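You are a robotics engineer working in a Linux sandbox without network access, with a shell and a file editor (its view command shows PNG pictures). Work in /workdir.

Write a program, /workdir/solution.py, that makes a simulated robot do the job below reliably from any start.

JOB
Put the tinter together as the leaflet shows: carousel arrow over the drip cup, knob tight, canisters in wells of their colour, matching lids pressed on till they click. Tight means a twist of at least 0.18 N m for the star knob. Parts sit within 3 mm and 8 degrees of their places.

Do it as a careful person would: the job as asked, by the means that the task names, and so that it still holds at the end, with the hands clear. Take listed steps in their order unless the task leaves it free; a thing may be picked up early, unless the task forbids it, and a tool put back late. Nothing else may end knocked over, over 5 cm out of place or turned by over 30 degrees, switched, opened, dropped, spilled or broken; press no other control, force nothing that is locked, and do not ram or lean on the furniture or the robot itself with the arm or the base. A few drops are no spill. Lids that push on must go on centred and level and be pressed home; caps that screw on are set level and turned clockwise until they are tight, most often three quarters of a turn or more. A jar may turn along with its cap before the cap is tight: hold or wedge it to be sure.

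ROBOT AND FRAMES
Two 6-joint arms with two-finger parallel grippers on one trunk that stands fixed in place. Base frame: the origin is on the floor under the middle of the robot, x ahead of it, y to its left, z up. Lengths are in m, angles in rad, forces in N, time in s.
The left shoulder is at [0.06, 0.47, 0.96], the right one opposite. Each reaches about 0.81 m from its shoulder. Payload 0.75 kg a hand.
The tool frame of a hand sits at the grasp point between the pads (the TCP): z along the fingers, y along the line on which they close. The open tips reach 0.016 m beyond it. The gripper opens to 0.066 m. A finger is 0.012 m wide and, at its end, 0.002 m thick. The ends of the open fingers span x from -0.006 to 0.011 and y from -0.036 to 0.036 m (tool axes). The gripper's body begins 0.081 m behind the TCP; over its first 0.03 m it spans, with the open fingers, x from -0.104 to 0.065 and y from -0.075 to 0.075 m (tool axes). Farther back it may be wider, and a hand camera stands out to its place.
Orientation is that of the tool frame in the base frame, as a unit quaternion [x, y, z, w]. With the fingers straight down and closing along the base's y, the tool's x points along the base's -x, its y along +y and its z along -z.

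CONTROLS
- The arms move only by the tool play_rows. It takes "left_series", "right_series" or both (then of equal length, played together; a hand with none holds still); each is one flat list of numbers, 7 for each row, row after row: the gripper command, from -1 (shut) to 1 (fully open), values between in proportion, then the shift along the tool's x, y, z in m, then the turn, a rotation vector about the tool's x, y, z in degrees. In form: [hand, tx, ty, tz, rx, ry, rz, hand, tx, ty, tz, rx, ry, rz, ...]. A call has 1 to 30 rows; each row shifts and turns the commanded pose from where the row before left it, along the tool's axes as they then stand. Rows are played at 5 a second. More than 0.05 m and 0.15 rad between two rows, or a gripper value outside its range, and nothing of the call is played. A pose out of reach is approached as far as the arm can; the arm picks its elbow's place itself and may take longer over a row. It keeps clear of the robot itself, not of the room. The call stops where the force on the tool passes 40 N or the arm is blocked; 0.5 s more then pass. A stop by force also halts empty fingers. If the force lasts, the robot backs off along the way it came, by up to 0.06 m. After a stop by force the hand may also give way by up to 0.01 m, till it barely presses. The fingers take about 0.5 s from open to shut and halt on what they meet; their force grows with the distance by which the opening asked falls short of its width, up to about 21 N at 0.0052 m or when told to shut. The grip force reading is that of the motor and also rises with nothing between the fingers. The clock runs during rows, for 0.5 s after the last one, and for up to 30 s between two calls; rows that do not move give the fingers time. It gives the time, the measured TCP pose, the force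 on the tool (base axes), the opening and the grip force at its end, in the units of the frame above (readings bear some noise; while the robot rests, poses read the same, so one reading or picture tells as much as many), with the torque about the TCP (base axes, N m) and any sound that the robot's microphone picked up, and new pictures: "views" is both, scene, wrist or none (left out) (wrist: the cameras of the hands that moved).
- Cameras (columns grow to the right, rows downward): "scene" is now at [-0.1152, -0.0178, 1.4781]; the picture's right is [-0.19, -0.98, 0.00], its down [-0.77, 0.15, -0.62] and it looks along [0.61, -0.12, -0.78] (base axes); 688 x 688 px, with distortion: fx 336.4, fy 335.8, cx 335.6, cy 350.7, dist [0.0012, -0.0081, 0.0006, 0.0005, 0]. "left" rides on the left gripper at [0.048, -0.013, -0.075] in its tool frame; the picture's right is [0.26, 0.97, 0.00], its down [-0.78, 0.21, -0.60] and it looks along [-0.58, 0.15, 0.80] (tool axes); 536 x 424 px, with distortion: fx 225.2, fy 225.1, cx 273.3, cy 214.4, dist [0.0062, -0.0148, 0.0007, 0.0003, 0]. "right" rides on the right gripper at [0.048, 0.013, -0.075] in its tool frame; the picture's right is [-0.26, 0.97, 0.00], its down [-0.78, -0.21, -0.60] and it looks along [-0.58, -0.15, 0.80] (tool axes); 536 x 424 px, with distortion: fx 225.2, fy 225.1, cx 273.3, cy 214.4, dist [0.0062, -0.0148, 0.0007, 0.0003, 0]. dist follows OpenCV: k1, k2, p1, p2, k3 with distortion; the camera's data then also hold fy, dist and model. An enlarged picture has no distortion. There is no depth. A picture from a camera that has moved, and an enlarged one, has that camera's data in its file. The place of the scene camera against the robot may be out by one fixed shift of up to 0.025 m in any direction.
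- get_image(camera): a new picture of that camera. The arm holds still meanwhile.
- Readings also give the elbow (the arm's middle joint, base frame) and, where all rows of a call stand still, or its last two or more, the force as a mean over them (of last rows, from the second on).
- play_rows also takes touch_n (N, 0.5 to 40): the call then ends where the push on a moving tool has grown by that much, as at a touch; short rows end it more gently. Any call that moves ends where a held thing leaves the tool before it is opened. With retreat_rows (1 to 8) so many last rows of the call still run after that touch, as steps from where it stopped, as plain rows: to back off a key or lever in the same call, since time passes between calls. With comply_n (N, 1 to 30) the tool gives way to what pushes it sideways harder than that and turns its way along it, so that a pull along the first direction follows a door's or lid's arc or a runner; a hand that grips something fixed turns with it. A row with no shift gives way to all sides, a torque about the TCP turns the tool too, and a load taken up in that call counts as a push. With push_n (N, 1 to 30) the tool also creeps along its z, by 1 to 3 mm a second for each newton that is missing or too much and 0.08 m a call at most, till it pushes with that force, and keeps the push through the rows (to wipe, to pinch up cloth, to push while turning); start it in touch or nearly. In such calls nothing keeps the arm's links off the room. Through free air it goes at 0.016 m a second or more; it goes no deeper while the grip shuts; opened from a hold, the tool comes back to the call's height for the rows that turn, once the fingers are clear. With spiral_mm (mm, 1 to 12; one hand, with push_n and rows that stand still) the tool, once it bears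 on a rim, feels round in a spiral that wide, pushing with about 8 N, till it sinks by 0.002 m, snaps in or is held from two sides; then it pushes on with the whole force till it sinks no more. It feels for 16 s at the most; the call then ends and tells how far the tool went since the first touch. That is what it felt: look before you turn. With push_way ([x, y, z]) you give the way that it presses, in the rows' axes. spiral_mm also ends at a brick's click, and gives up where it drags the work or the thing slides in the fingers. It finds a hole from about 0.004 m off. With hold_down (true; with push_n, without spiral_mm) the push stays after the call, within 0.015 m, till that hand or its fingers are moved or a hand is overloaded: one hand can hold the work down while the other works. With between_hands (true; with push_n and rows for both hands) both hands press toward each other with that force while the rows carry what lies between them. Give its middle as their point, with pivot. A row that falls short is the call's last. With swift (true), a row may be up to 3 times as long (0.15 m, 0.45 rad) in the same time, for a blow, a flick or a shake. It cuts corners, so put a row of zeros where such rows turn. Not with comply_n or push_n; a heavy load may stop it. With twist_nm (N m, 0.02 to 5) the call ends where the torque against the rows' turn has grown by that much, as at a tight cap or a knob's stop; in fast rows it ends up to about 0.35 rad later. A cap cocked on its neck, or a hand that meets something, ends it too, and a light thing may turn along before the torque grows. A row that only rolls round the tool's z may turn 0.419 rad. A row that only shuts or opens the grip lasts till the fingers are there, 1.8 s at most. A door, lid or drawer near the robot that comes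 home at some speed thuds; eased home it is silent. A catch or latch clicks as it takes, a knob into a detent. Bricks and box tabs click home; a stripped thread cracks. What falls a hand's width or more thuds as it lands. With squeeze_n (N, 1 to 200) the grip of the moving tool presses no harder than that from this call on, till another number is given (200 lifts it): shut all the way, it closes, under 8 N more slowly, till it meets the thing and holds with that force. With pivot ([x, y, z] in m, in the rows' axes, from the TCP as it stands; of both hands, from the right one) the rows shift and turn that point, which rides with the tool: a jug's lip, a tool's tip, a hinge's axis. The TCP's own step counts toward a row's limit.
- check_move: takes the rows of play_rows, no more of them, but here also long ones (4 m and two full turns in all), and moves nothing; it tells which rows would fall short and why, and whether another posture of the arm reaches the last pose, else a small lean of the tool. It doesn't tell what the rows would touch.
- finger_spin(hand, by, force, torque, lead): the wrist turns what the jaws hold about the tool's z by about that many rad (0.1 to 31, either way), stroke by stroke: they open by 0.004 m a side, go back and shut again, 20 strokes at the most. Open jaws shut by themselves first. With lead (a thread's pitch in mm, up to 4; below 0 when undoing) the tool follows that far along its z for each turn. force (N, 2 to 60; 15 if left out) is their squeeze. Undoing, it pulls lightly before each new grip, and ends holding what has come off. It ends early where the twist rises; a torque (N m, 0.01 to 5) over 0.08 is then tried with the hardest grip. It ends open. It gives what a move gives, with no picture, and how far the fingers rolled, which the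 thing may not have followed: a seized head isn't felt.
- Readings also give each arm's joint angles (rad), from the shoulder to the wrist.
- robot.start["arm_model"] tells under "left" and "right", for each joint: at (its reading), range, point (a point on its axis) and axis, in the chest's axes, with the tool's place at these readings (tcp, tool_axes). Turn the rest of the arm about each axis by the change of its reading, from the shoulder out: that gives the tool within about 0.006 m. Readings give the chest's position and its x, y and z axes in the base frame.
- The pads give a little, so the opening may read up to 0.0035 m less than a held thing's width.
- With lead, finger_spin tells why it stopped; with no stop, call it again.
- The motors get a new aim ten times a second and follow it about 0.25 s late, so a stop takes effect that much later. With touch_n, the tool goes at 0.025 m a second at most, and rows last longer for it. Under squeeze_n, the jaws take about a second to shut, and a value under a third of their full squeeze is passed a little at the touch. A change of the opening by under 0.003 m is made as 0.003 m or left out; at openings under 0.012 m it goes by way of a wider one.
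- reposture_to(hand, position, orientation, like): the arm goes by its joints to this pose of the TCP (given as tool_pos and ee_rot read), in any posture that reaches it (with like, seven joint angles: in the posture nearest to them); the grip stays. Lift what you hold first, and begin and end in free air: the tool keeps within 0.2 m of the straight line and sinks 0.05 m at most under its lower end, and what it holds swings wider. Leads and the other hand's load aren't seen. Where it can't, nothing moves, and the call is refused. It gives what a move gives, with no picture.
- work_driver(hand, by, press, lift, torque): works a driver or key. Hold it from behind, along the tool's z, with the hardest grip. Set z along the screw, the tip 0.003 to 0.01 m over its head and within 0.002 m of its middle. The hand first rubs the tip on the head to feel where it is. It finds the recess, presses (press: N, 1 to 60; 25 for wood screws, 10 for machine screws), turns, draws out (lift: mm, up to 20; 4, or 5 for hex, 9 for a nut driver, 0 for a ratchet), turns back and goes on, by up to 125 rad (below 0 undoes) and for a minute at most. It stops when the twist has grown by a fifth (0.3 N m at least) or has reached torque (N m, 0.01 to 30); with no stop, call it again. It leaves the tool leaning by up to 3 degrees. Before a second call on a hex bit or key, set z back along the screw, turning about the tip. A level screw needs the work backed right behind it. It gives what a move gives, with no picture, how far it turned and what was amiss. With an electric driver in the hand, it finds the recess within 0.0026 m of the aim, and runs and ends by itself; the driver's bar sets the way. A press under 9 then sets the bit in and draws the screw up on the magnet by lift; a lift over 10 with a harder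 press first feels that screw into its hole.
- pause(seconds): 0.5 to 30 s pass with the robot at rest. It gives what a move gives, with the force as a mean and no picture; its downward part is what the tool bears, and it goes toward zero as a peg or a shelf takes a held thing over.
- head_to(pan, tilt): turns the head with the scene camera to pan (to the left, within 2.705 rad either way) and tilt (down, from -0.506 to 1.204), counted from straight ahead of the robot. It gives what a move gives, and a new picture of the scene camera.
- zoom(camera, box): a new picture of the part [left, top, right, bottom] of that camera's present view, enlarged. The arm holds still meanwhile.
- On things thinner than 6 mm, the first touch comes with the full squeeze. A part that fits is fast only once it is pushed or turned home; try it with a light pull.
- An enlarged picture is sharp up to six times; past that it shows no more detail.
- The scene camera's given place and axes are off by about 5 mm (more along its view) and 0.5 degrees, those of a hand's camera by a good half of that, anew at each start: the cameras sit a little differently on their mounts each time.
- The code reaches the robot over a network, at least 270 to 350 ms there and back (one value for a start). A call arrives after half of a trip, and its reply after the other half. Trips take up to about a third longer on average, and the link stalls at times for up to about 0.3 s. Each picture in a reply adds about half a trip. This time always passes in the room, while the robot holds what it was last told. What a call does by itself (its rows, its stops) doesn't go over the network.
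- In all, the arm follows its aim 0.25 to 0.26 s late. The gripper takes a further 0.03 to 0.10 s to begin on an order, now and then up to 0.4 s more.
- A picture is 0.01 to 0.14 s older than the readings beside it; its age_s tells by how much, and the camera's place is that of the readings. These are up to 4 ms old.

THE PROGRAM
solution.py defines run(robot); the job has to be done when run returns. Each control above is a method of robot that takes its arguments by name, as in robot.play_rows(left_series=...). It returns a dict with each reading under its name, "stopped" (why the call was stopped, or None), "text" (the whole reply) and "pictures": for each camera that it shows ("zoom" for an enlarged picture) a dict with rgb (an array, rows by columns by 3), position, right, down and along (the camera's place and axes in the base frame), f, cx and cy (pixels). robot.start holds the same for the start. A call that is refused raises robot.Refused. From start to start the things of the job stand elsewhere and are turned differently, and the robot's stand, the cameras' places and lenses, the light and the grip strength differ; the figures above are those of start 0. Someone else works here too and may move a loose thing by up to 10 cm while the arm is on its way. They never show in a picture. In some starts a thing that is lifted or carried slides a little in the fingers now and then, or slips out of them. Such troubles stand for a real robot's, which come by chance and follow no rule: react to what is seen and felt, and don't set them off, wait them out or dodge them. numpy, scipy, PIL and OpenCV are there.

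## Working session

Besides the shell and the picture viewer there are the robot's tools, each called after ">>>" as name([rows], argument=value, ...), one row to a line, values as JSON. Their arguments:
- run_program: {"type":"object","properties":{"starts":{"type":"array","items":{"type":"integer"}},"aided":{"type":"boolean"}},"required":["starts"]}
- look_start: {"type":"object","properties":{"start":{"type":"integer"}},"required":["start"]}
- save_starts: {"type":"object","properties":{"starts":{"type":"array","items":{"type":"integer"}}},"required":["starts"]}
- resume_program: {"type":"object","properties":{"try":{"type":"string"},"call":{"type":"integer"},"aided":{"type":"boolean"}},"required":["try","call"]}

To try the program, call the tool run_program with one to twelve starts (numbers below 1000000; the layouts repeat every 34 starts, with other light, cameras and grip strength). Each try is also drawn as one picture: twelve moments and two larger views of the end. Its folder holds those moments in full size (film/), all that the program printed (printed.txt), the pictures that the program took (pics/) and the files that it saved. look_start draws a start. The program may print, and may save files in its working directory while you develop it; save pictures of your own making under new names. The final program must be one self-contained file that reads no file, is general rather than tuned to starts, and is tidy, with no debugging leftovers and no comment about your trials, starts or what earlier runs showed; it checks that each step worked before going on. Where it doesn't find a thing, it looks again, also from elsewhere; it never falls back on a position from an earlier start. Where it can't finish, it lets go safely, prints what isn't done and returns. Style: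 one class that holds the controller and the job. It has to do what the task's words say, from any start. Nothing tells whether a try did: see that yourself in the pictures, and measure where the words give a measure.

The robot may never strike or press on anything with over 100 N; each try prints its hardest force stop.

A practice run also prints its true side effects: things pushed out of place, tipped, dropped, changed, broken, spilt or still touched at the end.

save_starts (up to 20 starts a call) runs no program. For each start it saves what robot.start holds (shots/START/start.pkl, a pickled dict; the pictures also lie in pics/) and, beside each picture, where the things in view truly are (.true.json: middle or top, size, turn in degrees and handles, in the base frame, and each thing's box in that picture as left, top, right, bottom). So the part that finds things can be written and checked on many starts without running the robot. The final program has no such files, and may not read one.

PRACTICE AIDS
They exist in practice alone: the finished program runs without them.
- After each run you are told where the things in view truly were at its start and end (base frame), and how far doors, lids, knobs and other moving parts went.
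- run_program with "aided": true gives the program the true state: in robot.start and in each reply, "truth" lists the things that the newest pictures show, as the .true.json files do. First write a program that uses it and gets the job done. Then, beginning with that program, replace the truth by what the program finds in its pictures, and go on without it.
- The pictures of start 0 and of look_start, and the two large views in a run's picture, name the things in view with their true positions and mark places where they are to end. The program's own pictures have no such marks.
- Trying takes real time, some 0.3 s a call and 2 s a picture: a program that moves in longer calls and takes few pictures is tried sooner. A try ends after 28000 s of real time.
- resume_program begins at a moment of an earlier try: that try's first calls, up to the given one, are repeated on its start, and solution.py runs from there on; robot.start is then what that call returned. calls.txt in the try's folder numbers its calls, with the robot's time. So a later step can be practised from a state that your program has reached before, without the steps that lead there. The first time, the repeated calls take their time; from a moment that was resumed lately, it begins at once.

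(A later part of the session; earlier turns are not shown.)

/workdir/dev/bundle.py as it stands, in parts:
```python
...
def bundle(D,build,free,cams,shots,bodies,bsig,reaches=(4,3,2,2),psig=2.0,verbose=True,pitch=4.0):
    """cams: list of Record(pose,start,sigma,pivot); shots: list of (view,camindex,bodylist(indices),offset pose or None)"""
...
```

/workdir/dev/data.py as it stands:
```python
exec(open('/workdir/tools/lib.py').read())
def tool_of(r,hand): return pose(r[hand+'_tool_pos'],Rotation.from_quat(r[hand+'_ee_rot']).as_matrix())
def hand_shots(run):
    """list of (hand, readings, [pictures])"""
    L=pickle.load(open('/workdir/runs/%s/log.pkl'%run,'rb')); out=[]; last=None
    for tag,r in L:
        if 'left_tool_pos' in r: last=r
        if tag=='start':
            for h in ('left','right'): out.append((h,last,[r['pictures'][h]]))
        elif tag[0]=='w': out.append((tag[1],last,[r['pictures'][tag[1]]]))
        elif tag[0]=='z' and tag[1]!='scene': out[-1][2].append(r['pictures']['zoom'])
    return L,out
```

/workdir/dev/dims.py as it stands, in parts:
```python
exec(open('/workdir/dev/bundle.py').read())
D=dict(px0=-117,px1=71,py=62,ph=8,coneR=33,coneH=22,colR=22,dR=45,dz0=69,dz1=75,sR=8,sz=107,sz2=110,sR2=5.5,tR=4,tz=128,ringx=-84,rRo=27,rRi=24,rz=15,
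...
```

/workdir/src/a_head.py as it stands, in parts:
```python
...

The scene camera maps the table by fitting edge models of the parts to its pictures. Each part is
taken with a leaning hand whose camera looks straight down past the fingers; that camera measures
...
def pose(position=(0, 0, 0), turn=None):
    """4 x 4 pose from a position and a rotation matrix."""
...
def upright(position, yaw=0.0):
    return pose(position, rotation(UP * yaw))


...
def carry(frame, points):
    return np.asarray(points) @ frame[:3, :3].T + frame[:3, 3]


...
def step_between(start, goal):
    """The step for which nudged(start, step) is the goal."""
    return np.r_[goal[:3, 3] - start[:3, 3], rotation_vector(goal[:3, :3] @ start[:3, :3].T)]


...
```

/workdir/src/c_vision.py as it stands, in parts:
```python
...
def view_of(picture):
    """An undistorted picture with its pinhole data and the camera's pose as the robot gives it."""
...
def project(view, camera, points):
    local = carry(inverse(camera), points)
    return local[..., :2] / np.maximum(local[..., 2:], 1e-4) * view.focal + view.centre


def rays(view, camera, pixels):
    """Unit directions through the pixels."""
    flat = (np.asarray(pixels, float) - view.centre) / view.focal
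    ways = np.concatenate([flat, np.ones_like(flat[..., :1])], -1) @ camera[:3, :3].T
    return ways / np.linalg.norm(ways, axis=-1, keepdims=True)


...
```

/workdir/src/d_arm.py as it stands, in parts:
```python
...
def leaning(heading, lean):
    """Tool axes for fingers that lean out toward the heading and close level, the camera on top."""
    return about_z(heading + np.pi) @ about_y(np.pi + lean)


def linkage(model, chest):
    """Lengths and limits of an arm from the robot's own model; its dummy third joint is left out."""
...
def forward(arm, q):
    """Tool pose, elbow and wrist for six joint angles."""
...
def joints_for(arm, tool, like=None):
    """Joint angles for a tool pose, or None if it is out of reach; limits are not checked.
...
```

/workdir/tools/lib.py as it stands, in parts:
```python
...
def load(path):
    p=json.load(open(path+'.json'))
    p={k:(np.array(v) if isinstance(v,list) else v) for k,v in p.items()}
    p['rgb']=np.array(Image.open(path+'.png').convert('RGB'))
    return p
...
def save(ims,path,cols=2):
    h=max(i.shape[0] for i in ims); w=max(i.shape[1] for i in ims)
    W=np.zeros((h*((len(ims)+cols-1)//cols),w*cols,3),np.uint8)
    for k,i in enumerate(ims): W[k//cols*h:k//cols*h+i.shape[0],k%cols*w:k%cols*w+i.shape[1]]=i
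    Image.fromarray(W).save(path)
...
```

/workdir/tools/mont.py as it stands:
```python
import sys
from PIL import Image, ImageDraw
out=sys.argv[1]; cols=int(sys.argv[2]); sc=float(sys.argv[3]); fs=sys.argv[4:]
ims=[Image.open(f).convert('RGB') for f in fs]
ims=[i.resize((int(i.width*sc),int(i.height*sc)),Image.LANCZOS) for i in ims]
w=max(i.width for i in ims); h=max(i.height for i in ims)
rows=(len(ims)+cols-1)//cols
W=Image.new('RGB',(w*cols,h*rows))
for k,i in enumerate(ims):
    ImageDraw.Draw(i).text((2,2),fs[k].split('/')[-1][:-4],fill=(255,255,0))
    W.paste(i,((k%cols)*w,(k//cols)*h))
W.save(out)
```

```bash
cd /workdir && cat > /tmp/t.py <<'EOF'
exec(open('/workdir/dev/bundle.py').read())
from scipy.optimize import least_squares
ALL=pickle.load(open('dev/fric.pkl','rb'))
np.set_printoptions(precision=2,suppress=True)
def jac(arm,q):
    T=forward(arm,q)[0]; return np.array([step_between(T,forward(arm,q+1e-5*e)[0])/1e-5 for e in np.eye(6)]).T
A,LOG=pickle.load(open('runs/007_start1/log.pkl','rb'))
RES=[];CART=[]
for key,(qc,qr,qj,tau,tag) in ALL.items():
    n=len(qc); use=np.array([t=='rows' for t in tag])
    def pred(p):
        p=p.reshape(4,6)*1e-3
        sag=p[0]*tau+p[3]; fr=np.abs(p[1]+p[2]*np.abs(tau))
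        prev=np.roll(qr,1,0)
        return np.clip(prev,qc+sag-fr,qc+sag+fr)
    p0=np.array([[0,3,3,10,3,0],[4,5,5,3,2,3],[0,1,1,0,0,0],[0]*6],float).ravel()
    def res(p): return np.r_[((qr-pred(p))[use]*1000/3).ravel(),(p-p0)/np.repeat([10,10,3,3],6)]
    p=least_squares(res,p0,loss='soft_l1').x; print(key); print(p.reshape(4,6))
    r=(qr-pred(p))[use]; RES.append(r); c=np.array([jac(A[key[1]],q)@x for q,x in zip(qr[use],r)]); CART.append(c)
    print('res mrad',r.std(0)*1000,'cart',c.std(0)*1000)
r=np.vstack(RES); print(np.corrcoef(r.T)); c=np.vstack(CART); print(np.corrcoef(c.T)); print('autocorr',[np.corrcoef(c[1:,j],c[:-1,j])[0,1].round(2) for j in range(6)])
EOF
python /tmp/t.py
```

```text
(1, 'left')
[[ 0.    2.47  3.8  13.55  6.02  0.07]
 [ 5.78  3.52  8.86  1.98  1.53  5.84]
 [-0.    1.18 -0.77  0.43  2.3   0.  ]
 [ 0.57  1.94 -3.73  0.21 -0.78 -0.02]]
res mrad [1.38 2.1  3.93 3.54 3.62 4.29] cart [0.66 0.64 0.95 2.73 2.92 2.77]
(1, 'right')
[[ 0.    2.96  2.36 15.74 14.33  0.4 ]
 [ 4.45  2.22  5.74  2.27  1.48  4.07]
 [ 0.    1.35  0.49  0.18 -0.24 -0.02]
 [ 0.24 -1.61  1.93 -0.1  -0.07 -0.16]]
res mrad [1.62 2.29 3.73 3.34 3.42 4.09] cart [0.72 0.73 1.23 2.6  3.26 2.36]
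(2, 'left')
[[ 0.    2.53  3.1  13.8   2.92  0.63]
 [ 4.41  3.62  4.61  3.73  2.21  4.59]
 [ 0.    1.14  0.48 -0.98  0.55 -0.  ]
 [ 0.21  1.93 -1.22  0.13 -0.22 -0.23]]
res mrad [1.26 1.55 2.75 3.26 3.08 3.87] cart [0.52 0.51 0.95 2.75 2.95 2.49]
(2, 'right')
[[ 0.    2.83  2.53 12.89  8.77  0.55]
 [ 5.62  2.54  9.31  2.46  1.72  4.29]
 [-0.    1.39 -0.47 -1.46  1.03  0.03]
 [ 0.11 -0.21  1.55  0.16 -0.38 -0.75]]
res mrad [1.31 1.72 3.11 3.34 2.98 3.82] cart [0.57 0.54 0.81 3.13 2.68 2.73]
[[ 1.    0.02  0.01 -0.36 -0.25  0.35]
 [ 0.02  1.   -0.56  0.1  -0.18 -0.08]
 [ 0.01 -0.56  1.   -0.17  0.25  0.13]
 [-0.36  0.1  -0.17  1.   -0.29 -0.67]
 [-0.25 -0.18  0.25 -0.29  1.    0.26]
 [ 0.35 -0.08  0.13 -0.67  0.26  1.  ]]
[[ 1.   -0.05  0.46  0.01 -0.5  -0.07]
 [-0.05  1.    0.01  0.33 -0.09  0.2 ]
 [ 0.46  0.01  1.    0.02 -0.59  0.02]
 [ 0.01  0.33  0.02  1.   -0.01 -0.21]
 [-0.5  -0.09 -0.59 -0.01  1.    0.01]
 [-0.07  0.2   0.02 -0.21  0.01  1.  ]]
autocorr [np.float64(0.17), np.float64(0.08), np.float64(0.18), np.float64(0.01), np.float64(0.02), np.float64(0.02)]
```

```bash
cd /workdir
cat > solution.py <<'EOF'
exec(open('/workdir/tools/lib.py').read())
def run(robot):
    H=('left','right'); out={'start':robot.start}
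    A={h:linkage(robot.start['arm_model'][h],np.array(robot.start['chest position'])) for h in H}
    for h,s in zip(H,(1,-1)):
        T=pose([0.34,0.48*s,1.08],leaning(-50*s*DEG,45*DEG)); q=joints_for(A[h],T)
        try:
            out['park',h]=robot.reposture_to(hand=h,position=list(T[:3,3]),orientation=list(Rotation.from_matrix(T[:3,:3]).as_quat()),like=list(np.insert(q,2,0)))
        except robot.Refused as e: print('refused',h,q,e)
    for h in H: out[h]=robot.get_image(camera=h)['pictures'][h]
    v=view_of(robot.start['pictures']['scene']); w=0.72*v.focal[0]; out['zooms']=[]
    for y in (0.3,-0.05,-0.4):
        u=project(v,v.given,np.array([0.5,y,0.78])); u=np.clip(u,w/2,688-w/2)
        out['zooms'].append(robot.zoom(camera='scene',box=[*(u-w/2),*(u+w/2)])['pictures']['zoom'])
    pickle.dump(out,open('survey.pkl','wb'))
EOF
```

```text
(no output)
```

>>> run_program(starts=[102,103,104])

```text
start 102: the program ran to its end; ended at 8 s after 7 calls; force stops 0; side effects: none; picture: runs/008_start102/film.png
truly, at the start (base frame, m): drip cup middle [0.387, 0.303, 0.756], turned -68.0 degrees; tinter carousel middle [0.503, 0.118, 0.757], turned -101.0 degrees; brass spacer middle [0.486, 0.356, 0.744], turned -81.0 degrees; red tint canister middle [0.318, -0.406, 0.777], turned -16.0 degrees; tint stirrer middle [0.621, -0.195, 0.794], turned 35.0 degrees; pump plunger middle [0.73, -0.292, 0.799], turned -73.0 degrees; yellow tint canister middle [0.337, -0.219, 0.777], turned -9.0 degrees; tint stirrer middle [0.631, -0.331, 0.794], turned -8.0 degrees; pump plunger middle [0.745, -0.339, 0.799], turned -73.0 degrees; blue tint canister middle [0.374, -0.495, 0.777], turned 27.0 degrees; tint stirrer middle [0.637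, -0.399, 0.794], turned 5.0 degrees; pump plunger middle [0.76, -0.387, 0.799], turned -73.0 degrees; green tint canister middle [0.319, -0.299, 0.777], turned 23.0 degrees; tint stirrer middle [0.593, -0.462, 0.794], turned -10.0 degrees; pump plunger middle [0.774, -0.435, 0.799], turned -73.0 degrees; star knob middle [0.617, 0.303, 0.754], turned -74.0 degrees
truly, at the end (base frame, m): drip cup middle [0.387, 0.303, 0.756], turned -68.0 degrees; tinter carousel middle [0.503, 0.118, 0.757], turned -101.0 degrees; brass spacer middle [0.486, 0.356, 0.744], turned -81.0 degrees; red tint canister middle [0.318, -0.406, 0.777], turned -16.0 degrees; tint stirrer middle [0.621, -0.195, 0.794], turned 35.0 degrees; pump plunger middle [0.73, -0.292, 0.799], turned -73.0 degrees; yellow tint canister middle [0.337, -0.219, 0.777], turned -9.0 degrees; tint stirrer middle [0.631, -0.331, 0.794], turned -8.0 degrees; pump plunger middle [0.745, -0.339, 0.799], turned -73.0 degrees; blue tint canister middle [0.374, -0.495, 0.777], turned 27.0 degrees; tint stirrer middle [0.637, -0.399, 0.794], turned 5.0 degrees; pump plunger middle [0.76, -0.387, 0.799], turned -73.0 degrees; green tint canister middle [0.319, -0.299, 0.777], turned 23.0 degrees; tint stirrer middle [0.593, -0.462, 0.794], turned -10.0 degrees; pump plunger middle [0.774, -0.435, 0.799], turned -73.0 degrees; star knob middle [0.617, 0.303, 0.754], turned -74.0 degrees

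start 103: the program ran to its end; ended at 7 s after 7 calls; force stops 0; side effects: none; picture: runs/008_start103/film.png
truly, at the start (base frame, m): drip cup middle [0.355, 0.323, 0.756], turned -115.0 degrees; tinter carousel middle [0.455, 0.137, 0.757], turned -88.0 degrees; brass spacer middle [0.516, 0.339, 0.744], turned -116.0 degrees; red tint canister middle [0.4, -0.405, 0.777], turned 2.0 degrees; tint stirrer middle [0.645, -0.259, 0.794], turned -10.0 degrees; pump plunger middle [0.726, -0.272, 0.799], turned -73.0 degrees; yellow tint canister middle [0.314, -0.153, 0.777], turned 31.0 degrees; tint stirrer middle [0.624, -0.334, 0.794], turned -9.0 degrees; pump plunger middle [0.741, -0.319, 0.799], turned -73.0 degrees; blue tint canister middle [0.337, -0.488, 0.777], turned -13.0 degrees; tint stirrer middle [0.634, -0.422, 0.794], turned -15.0 degrees; pump plunger middle [0.755, -0.367, 0.799], turned -73.0 degrees; green tint canister middle [0.425, -0.217, 0.777], turned -5.0 degrees; tint stirrer middle [0.717, -0.496, 0.794], turned 18.0 degrees; pump plunger middle [0.769, -0.415, 0.799], turned -73.0 degrees; star knob middle [0.708, 0.273, 0.754], turned -52.0 degrees
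truly, at the end (base frame, m): drip cup middle [0.355, 0.323, 0.756], turned -115.0 degrees; tinter carousel middle [0.455, 0.137, 0.757], turned -88.0 degrees; brass spacer middle [0.516, 0.339, 0.744], turned -116.0 degrees; red tint canister middle [0.4, -0.405, 0.777], turned 2.0 degrees; tint stirrer middle [0.645, -0.259, 0.794], turned -10.0 degrees; pump plunger middle [0.726, -0.272, 0.799], turned -73.0 degrees; yellow tint canister middle [0.314, -0.153, 0.777], turned 31.0 degrees; tint stirrer middle [0.624, -0.334, 0.794], turned -9.0 degrees; pump plunger middle [0.741, -0.319, 0.799], turned -73.0 degrees; blue tint canister middle [0.337, -0.488, 0.777], turned -13.0 degrees; tint stirrer middle [0.634, -0.422, 0.794], turned -15.0 degrees; pump plunger middle [0.755, -0.367, 0.799], turned -73.0 degrees; green tint canister middle [0.425, -0.217, 0.777], turned -5.0 degrees; tint stirrer middle [0.717, -0.496, 0.794], turned 18.0 degrees; pump plunger middle [0.769, -0.415, 0.799], turned -73.0 degrees; star knob middle [0.708, 0.273, 0.754], turned -52.0 degrees

start 104: the program ran to its end; ended at 8 s after 7 calls; force stops 0; side effects: none; picture: runs/008_start104/film.png
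truly, at the start (base frame, m): drip cup middle [0.418, 0.337, 0.756], turned -120.0 degrees; tinter carousel middle [0.499, 0.152, 0.757], turned -93.0 degrees; brass spacer middle [0.518, 0.356, 0.744], turned -63.0 degrees; red tint canister middle [0.425, -0.408, 0.777], turned -31.0 degrees; tint stirrer middle [0.605, -0.231, 0.794], turned 19.0 degrees; pump plunger middle [0.771, -0.27, 0.799], turned -106.0 degrees; yellow tint canister middle [0.389, -0.243, 0.777], turned 30.0 degrees; tint stirrer middle [0.639, -0.347, 0.794], turned 6.0 degrees; pump plunger middle [0.757, -0.318, 0.799], turned -106.0 degrees; blue tint canister middle [0.314, -0.383, 0.777], turned -15.0 degrees; tint stirrer middle [0.601, -0.412, 0.794], turned 13.0 degrees; pump plunger middle [0.743, -0.366, 0.799], turned -106.0 degrees; green tint canister middle [0.412, -0.329, 0.777], turned 0.0 degrees; tint stirrer middle [0.643, -0.496, 0.794], turned 0.0 degrees; pump plunger middle [0.729, -0.414, 0.799], turned -106.0 degrees; star knob middle [0.692, 0.327, 0.754], turned -110.0 degrees
truly, at the end (base frame, m): drip cup middle [0.418, 0.337, 0.756], turned -120.0 degrees; tinter carousel middle [0.499, 0.152, 0.757], turned -93.0 degrees; brass spacer middle [0.518, 0.356, 0.744], turned -63.0 degrees; red tint canister middle [0.425, -0.408, 0.777], turned -31.0 degrees; tint stirrer middle [0.605, -0.231, 0.794], turned 19.0 degrees; pump plunger middle [0.771, -0.27, 0.799], turned -106.0 degrees; yellow tint canister middle [0.389, -0.243, 0.777], turned 30.0 degrees; tint stirrer middle [0.639, -0.347, 0.794], turned 6.0 degrees; pump plunger middle [0.757, -0.318, 0.799], turned -106.0 degrees; blue tint canister middle [0.314, -0.383, 0.777], turned -15.0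 degrees; tint stirrer middle [0.601, -0.412, 0.794], turned 13.0 degrees; pump plunger middle [0.743, -0.366, 0.799], turned -106.0 degrees; green tint canister middle [0.412, -0.329, 0.777], turned 0.0 degrees; tint stirrer middle [0.643, -0.496, 0.794], turned 0.0 degrees; pump plunger middle [0.729, -0.414, 0.799], turned -106.0 degrees; star knob middle [0.692, 0.327, 0.754], turned -110.0 degrees
```

```bash
cd /workdir && python tools/mont.py /tmp/m.png 3 0.8 runs/008_start102/pics/*zoom.png runs/008_start103/pics/*zoom.png runs/008_start104/pics/00[1-9]_left.png runs/008_start104/pics/00[1-9]_right.png runs/008_start104/pics/000_scene.png
```

```text
(no output)
```

View /tmp/m.png

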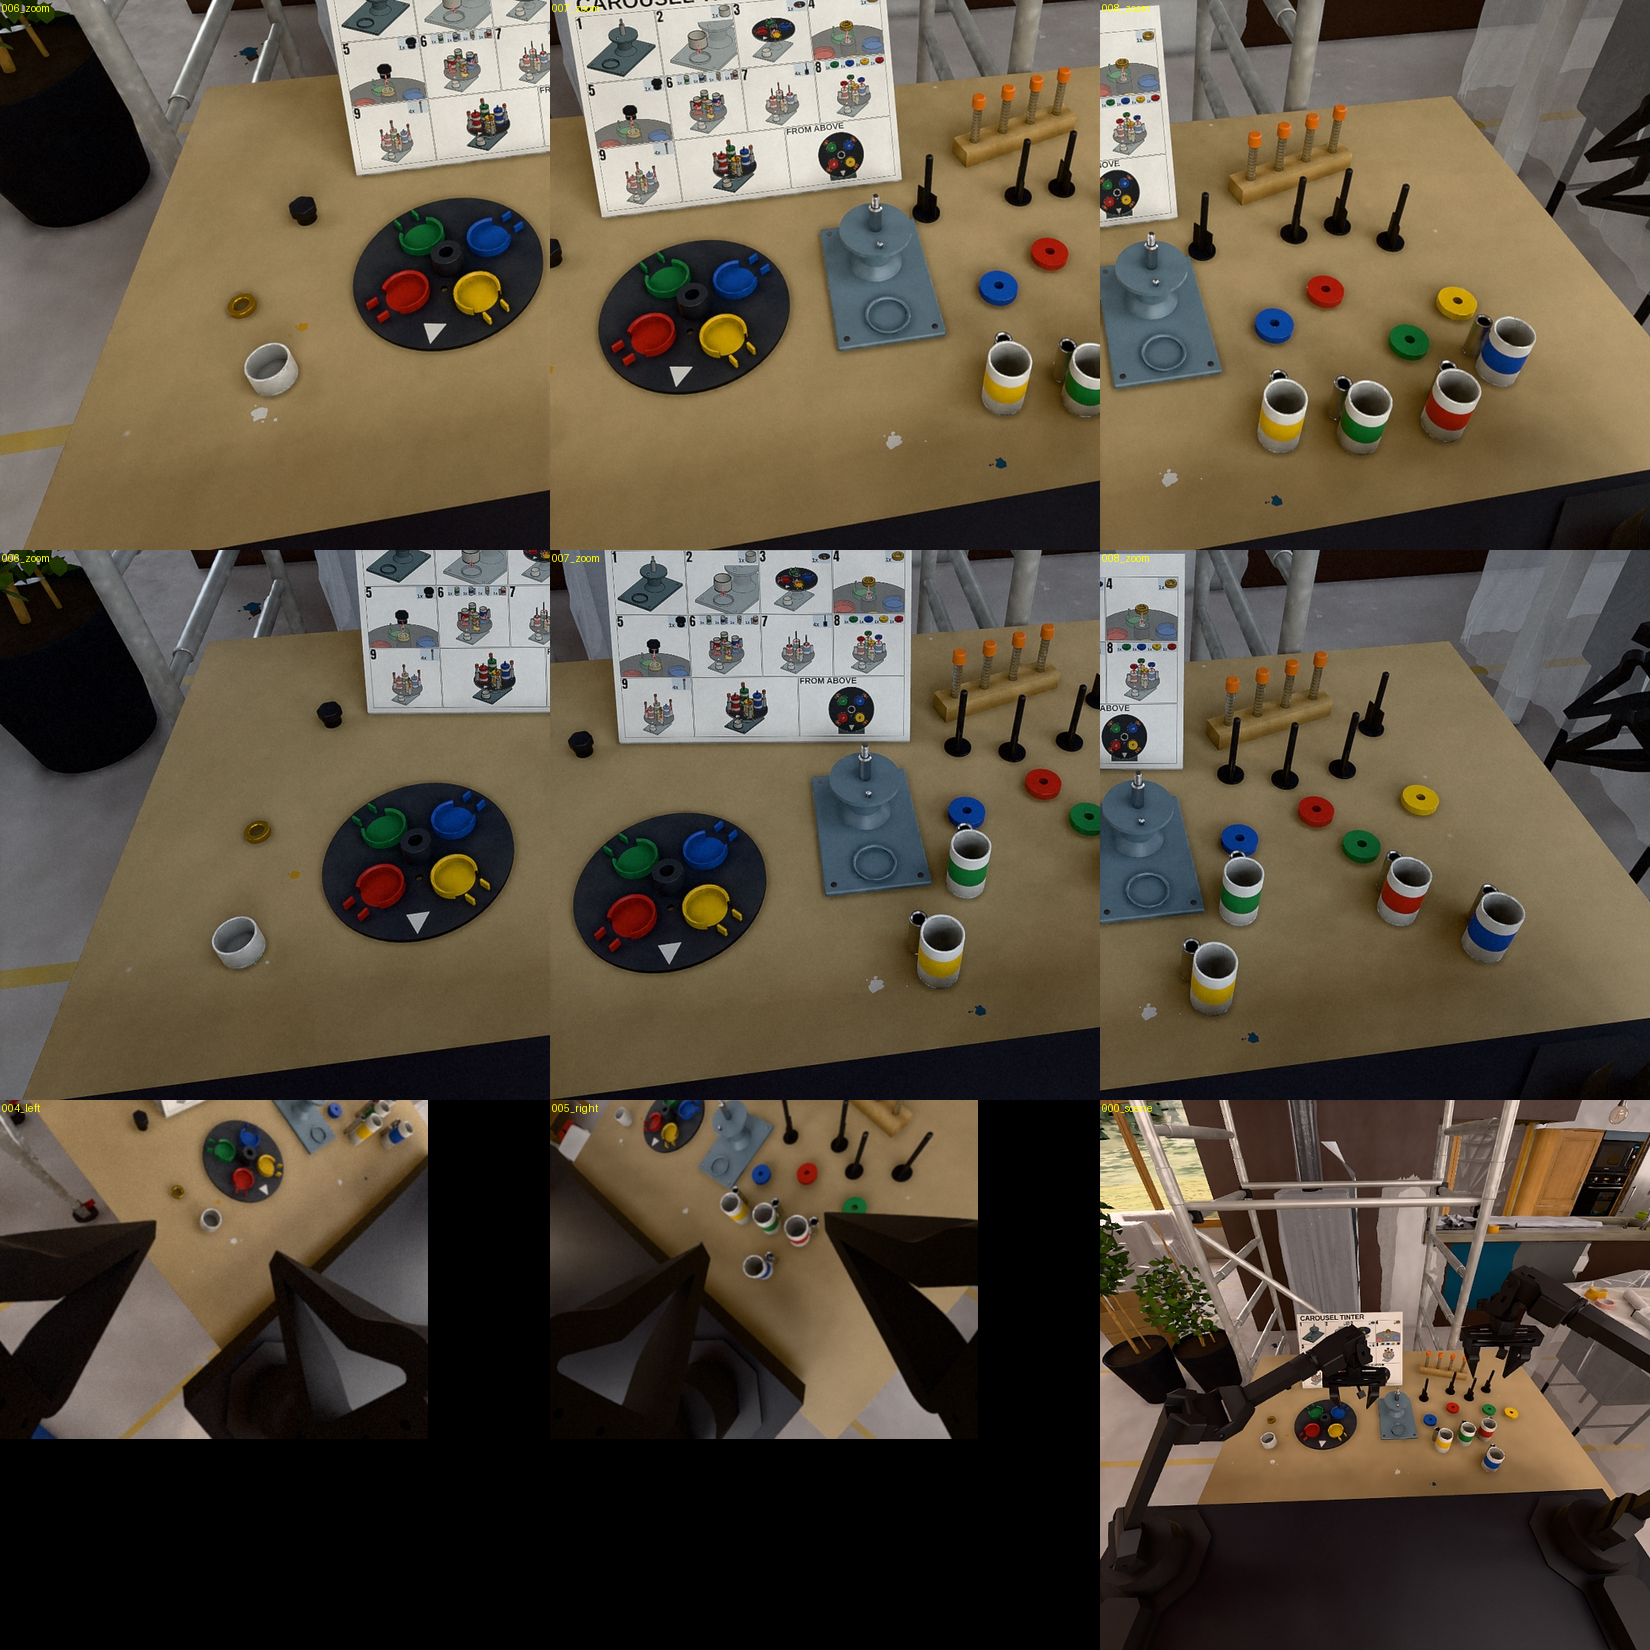

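```bash
cd /workdir && cat > /tmp/t.py <<'EOF'
exec(open('/workdir/dev/bundle.py').read())
from scipy.optimize import least_squares
# leaflet corners from the scene camera and the hand camera of start 6
D,bodies,cams,shots,reads,mount=pickle.load(open('dev/dims40.pkl','rb'))
L,S=hand_shots('006_start6')
sc=view_of([r for t,r in L if t=='s'][0]['pictures']['scene']); scam=cams[19].pose
def quad(v):
    g=v.rgb.min(2); m=(g>150).astype(np.uint8); m=cv2.morphologyEx(m,cv2.MORPH_CLOSE,np.ones((5,5),np.uint8))
    return m
ims=[np.clip(sc.rgb,0,255).astype(np.uint8)[150:450,120:420]]
ims=[cv2.resize(ims[0],None,fx=2,fy=2)]
v0=shots[0][0]; ims.append(cv2.resize(np.clip(v0.rgb,0,255).astype(np.uint8)[200:424,0:400],None,fx=2,fy=2))
save(ims,'/tmp/o.png',2)
st=pickle.load(open('runs/008_start102/survey.pkl','rb')); v=view_of(st['start']['pictures']['scene'])
for u in ((100,487),(480,419)):
    w=rays(v,v.given,u); print(v.given[:3,3]+w*(0.833-v.given[2,3])/w[2])
EOF
python /tmp/t.py
```

```text
[0.2989 0.4048 0.833 ]
[ 0.3197 -0.4557  0.833 ]
```

View /tmp/o.png

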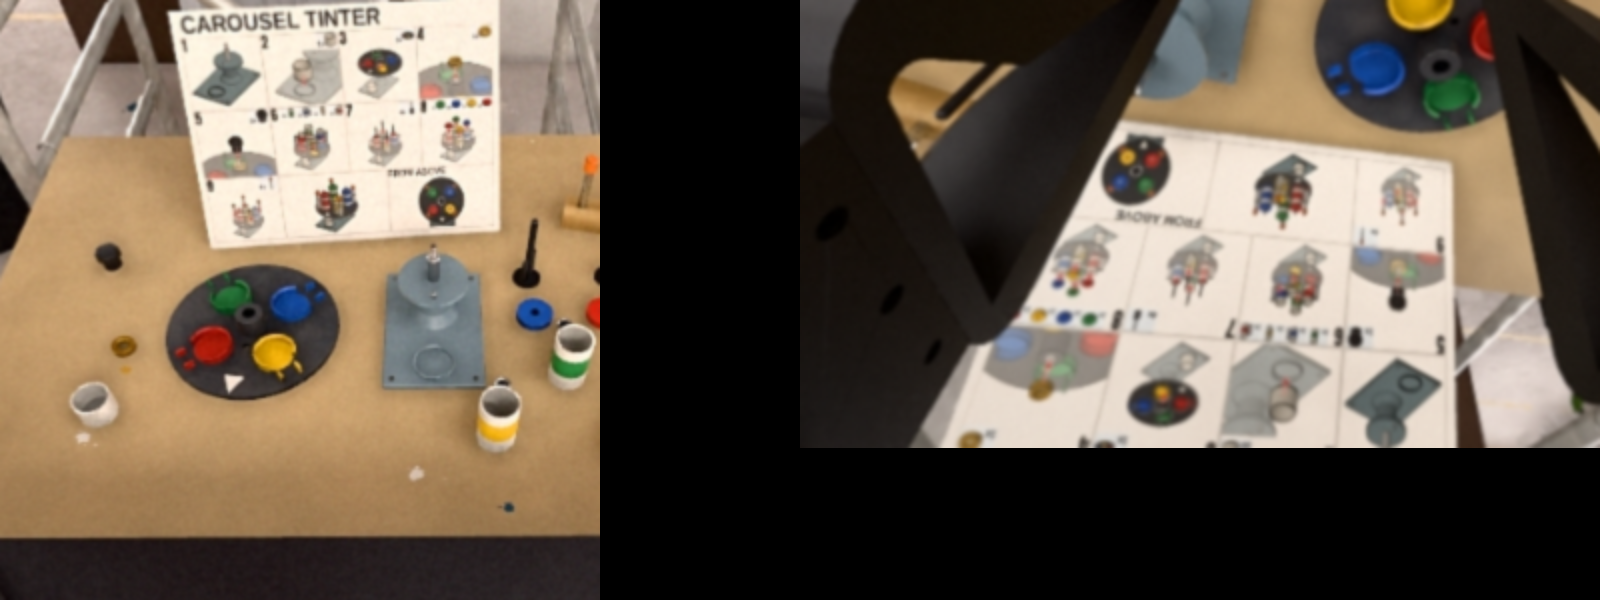

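```bash
cd /workdir && cat > /tmp/t.py <<'EOF'
exec(open('/workdir/dev/bundle.py').read())
from scipy.optimize import least_squares
D,bodies,cams,shots,reads,mount=pickle.load(open('dev/dims40.pkl','rb'))
L,S=hand_shots('006_start6')
sc=view_of([r for t,r in L if t=='s'][0]['pictures']['scene']); scam=cams[19].pose
obs=[(sc,scam,k,np.array(u)/2+[120,150]) for k,u in enumerate([(211,247),(499,231),(168,12),(499,-4)])]
obs+=[(shots[0][0],cams[0].pose,0,np.array([1452-800,163])/2+[0,200]),(shots[0][0],cams[0].pose,1,np.array([1124-800,121])/2+[0,200])]
def corners(p): return carry(upright([p[0],p[1],.74],p[2]),[(0,p[3]/2,p[6]),(0,-p[3]/2,p[6]),(p[4],p[3]/2,p[5]),(p[4],-p[3]/2,p[5])])
r=least_squares(lambda p:np.concatenate([project(v,c,corners(p)[k])-u for v,c,k,u in obs]),[.66,.1,0,.4,.1,.3,0]); print(r.x,r.fun.round(1))
# trunk plate edge: planes through two cameras
v,c=shots[2][0],cams[2].pose
g=v.rgb.sum(2)
for row in (20,60,100,140,180):
    col=np.argmax(g[row]>200); w=rays(v,c,(col,row)); print('hand',row,col,[ (c[:3,3]+w*(z-c[2,3])/w[2]).round(3) for z in (0.74,0.80,0.833)])
g=sc.rgb.sum(2)
for col in (200,350):
    row=380+np.argmax(g[380:,col]<200); w=rays(sc,scam,(col,row)); print('scene',row,[ (scam[:3,3]+w*(z-scam[2,3])/w[2]).round(3) for z in (0.74,0.80,0.833)])
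EOF
python /tmp/t.py
```

```text
[ 0.8631  0.1392  0.0639  0.5274  0.2161  0.1367 -0.1633] [-5.4 -1.4 -1.9 -0.7 -1.6 -0.8 -3.1  1.1 -7.  -1.3 -3.9 -2.8]
hand 20 0 [array([0.282, 0.346, 0.74 ]), array([0.317, 0.229, 0.8  ]), array([0.336, 0.164, 0.833])]
hand 60 0 [array([0.234, 0.295, 0.74 ]), array([0.278, 0.188, 0.8  ]), array([0.302, 0.129, 0.833])]
hand 100 0 [array([0.186, 0.245, 0.74 ]), array([0.239, 0.147, 0.8  ]), array([0.268, 0.093, 0.833])]
hand 140 30 [array([0.184, 0.146, 0.74 ]), array([0.238, 0.067, 0.8  ]), array([0.267, 0.023, 0.833])]
hand 180 56 [array([0.177, 0.057, 0.74 ]), array([ 0.232, -0.005,  0.8  ]), array([ 0.262, -0.039,  0.833])]
scene 419 [array([0.217, 0.293, 0.74 ]), array([0.191, 0.269, 0.8  ]), array([0.177, 0.255, 0.833])]
scene 418 [array([ 0.217, -0.038,  0.74 ]), array([ 0.191, -0.035,  0.8  ]), array([ 0.177, -0.034,  0.833])]
```

```bash
cd /workdir && sed -i 's/,(shots\[0\]\[0\],cams\[0\].pose,1,np.array(\[1124-800,121\])\/2+\[0,200\])//; s/(0,p\[3\]\/2,p\[6\]),(0,-p\[3\]\/2,p\[6\])/(0,p[3]\/2,0.004),(0,-p[3]\/2,0.004)/' /tmp/t.py && python /tmp/t.py | head -1; cat > /tmp/t2.py <<'EOF'
exec(open('/workdir/dev/bundle.py').read())
D,bodies,cams,shots,reads,mount=pickle.load(open('dev/dims40.pkl','rb'))
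for k in (8,9,11,13):
  v=[s[0] for s in shots if s[1]==k][0]; c=cams[k].pose
  print(k,c[:3,3])
ims=[]
for k in (9,11,6,16):
  v=[s[0] for s in shots if s[1]==k][0]; c=cams[k].pose; im=np.clip(v.rgb,0,255).astype(np.uint8).copy()
  for p in P:
    u=project(v,c,carry(upright([p[0],p[1],.74],p[2]),[(0,p[3]/2,.004),(0,-p[3]/2,.004),(p[4],-p[3]/2,p[5]),(p[4],p[3]/2,p[5])]))
    cv2.polylines(im,[u.astype(np.int32)],True,(0,255,0))
  ims.append(im)
save(ims,'/tmp/o.png',4)
EOF
```

```text
[0.6805 0.1018 0.0767 0.4204 0.1507 0.2642 0.    ] [-0.5  0.2  0.1 -0.2 -0.1 -0.3 -0.   0.4 -0.4 -0.2]
```

```bash
cd /workdir && ls -la . src dev tools runs && wc -l src/*
```

```text
.:
total 44
drwxr-xr-x  9 agent agent 4096 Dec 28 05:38 .
drwxr-xr-x 22 root  root  4096 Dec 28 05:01 ..
drwxr-xr-x  2 agent agent 4096 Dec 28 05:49 dev
drwxr-xr-x  2 agent agent 4096 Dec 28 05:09 pics
drwxr-xr-x 13 agent agent 4096 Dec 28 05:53 runs
drwxr-xr-x 36 agent agent 4096 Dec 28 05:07 shots
-rw-r--r--  1 agent agent  956 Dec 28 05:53 solution.py
drwxr-xr-x  2 agent agent 4096 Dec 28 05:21 src
drwxr-xr-x  3 agent agent 4096 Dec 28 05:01 start0
drwxr-xr-x  2 agent agent 4096 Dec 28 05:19 tools

dev:
total 1922532
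drwxr-xr-x 2 agent agent      4096 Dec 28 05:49 .
drwxr-xr-x 9 agent agent      4096 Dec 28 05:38 ..
-rw-r--r-- 1 agent agent     15807 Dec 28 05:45 armerr.pkl
-rw-r--r-- 1 agent agent      3373 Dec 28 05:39 bundle.py
-rw-r--r-- 1 agent agent       639 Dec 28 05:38 data.py
-rw-r--r-- 1 agent agent      4160 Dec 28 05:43 dims.py
-rw-r--r-- 1 agent agent 889116818 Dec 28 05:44 dims40.pkl
-rw-r--r-- 1 agent agent 494428784 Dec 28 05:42 dims6.pkl
-rw-r--r-- 1 agent agent 584977631 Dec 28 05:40 fit6.pkl
-rw-r--r-- 1 agent agent     84646 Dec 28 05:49 fric.pkl
-rw-r--r-- 1 agent agent      3870 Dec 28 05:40 s6.pkl

runs:
total 52
drwxr-xr-x 13 agent agent 4096 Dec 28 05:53 .
drwxr-xr-x  9 agent agent 4096 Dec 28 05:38 ..
drwxr-xr-x  4 agent agent 4096 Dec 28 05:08 003_start0
drwxr-xr-x  4 agent agent 4096 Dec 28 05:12 004_start0
drwxr-xr-x  4 agent agent 4096 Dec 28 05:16 005_start14
drwxr-xr-x  4 agent agent 4096 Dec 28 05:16 005_start6
drwxr-xr-x  4 agent agent 4096 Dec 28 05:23 006_start40
drwxr-xr-x  4 agent agent 4096 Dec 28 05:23 006_start6
drwxr-xr-x  4 agent agent 4096 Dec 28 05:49 007_start1
drwxr-xr-x  4 agent agent 4096 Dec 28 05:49 007_start2
drwxr-xr-x  4 agent agent 4096 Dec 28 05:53 008_start102
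drwxr-xr-x  4 agent agent 4096 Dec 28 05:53 008_start103
drwxr-xr-x  4 agent agent 4096 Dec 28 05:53 008_start104

src:
total 44
drwxr-xr-x 2 agent agent  4096 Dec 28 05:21 .
drwxr-xr-x 9 agent agent  4096 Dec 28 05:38 ..
-rw-r--r-- 1 agent agent  2325 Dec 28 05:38 a_head.py
-rw-r--r-- 1 agent agent  7500 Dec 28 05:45 b_shapes.py
-rw-r--r-- 1 agent agent 17743 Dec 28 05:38 c_vision.py
-rw-r--r-- 1 agent agent  2884 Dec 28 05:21 d_arm.py

tools:
total 24
drwxr-xr-x 2 agent agent 4096 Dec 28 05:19 .
drwxr-xr-x 9 agent agent 4096 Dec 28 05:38 ..
-rw-r--r-- 1 agent agent 1201 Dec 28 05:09 common.py
-rw-r--r-- 1 agent agent  961 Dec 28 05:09 dist.py
-rw-r--r-- 1 agent agent 1983 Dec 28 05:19 lib.py
-rw-r--r-- 1 agent agent  526 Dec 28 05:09 mont.py
   83 src/a_head.py
  124 src/b_shapes.py
  312 src/c_vision.py
   59 src/d_arm.py
  578 total
```

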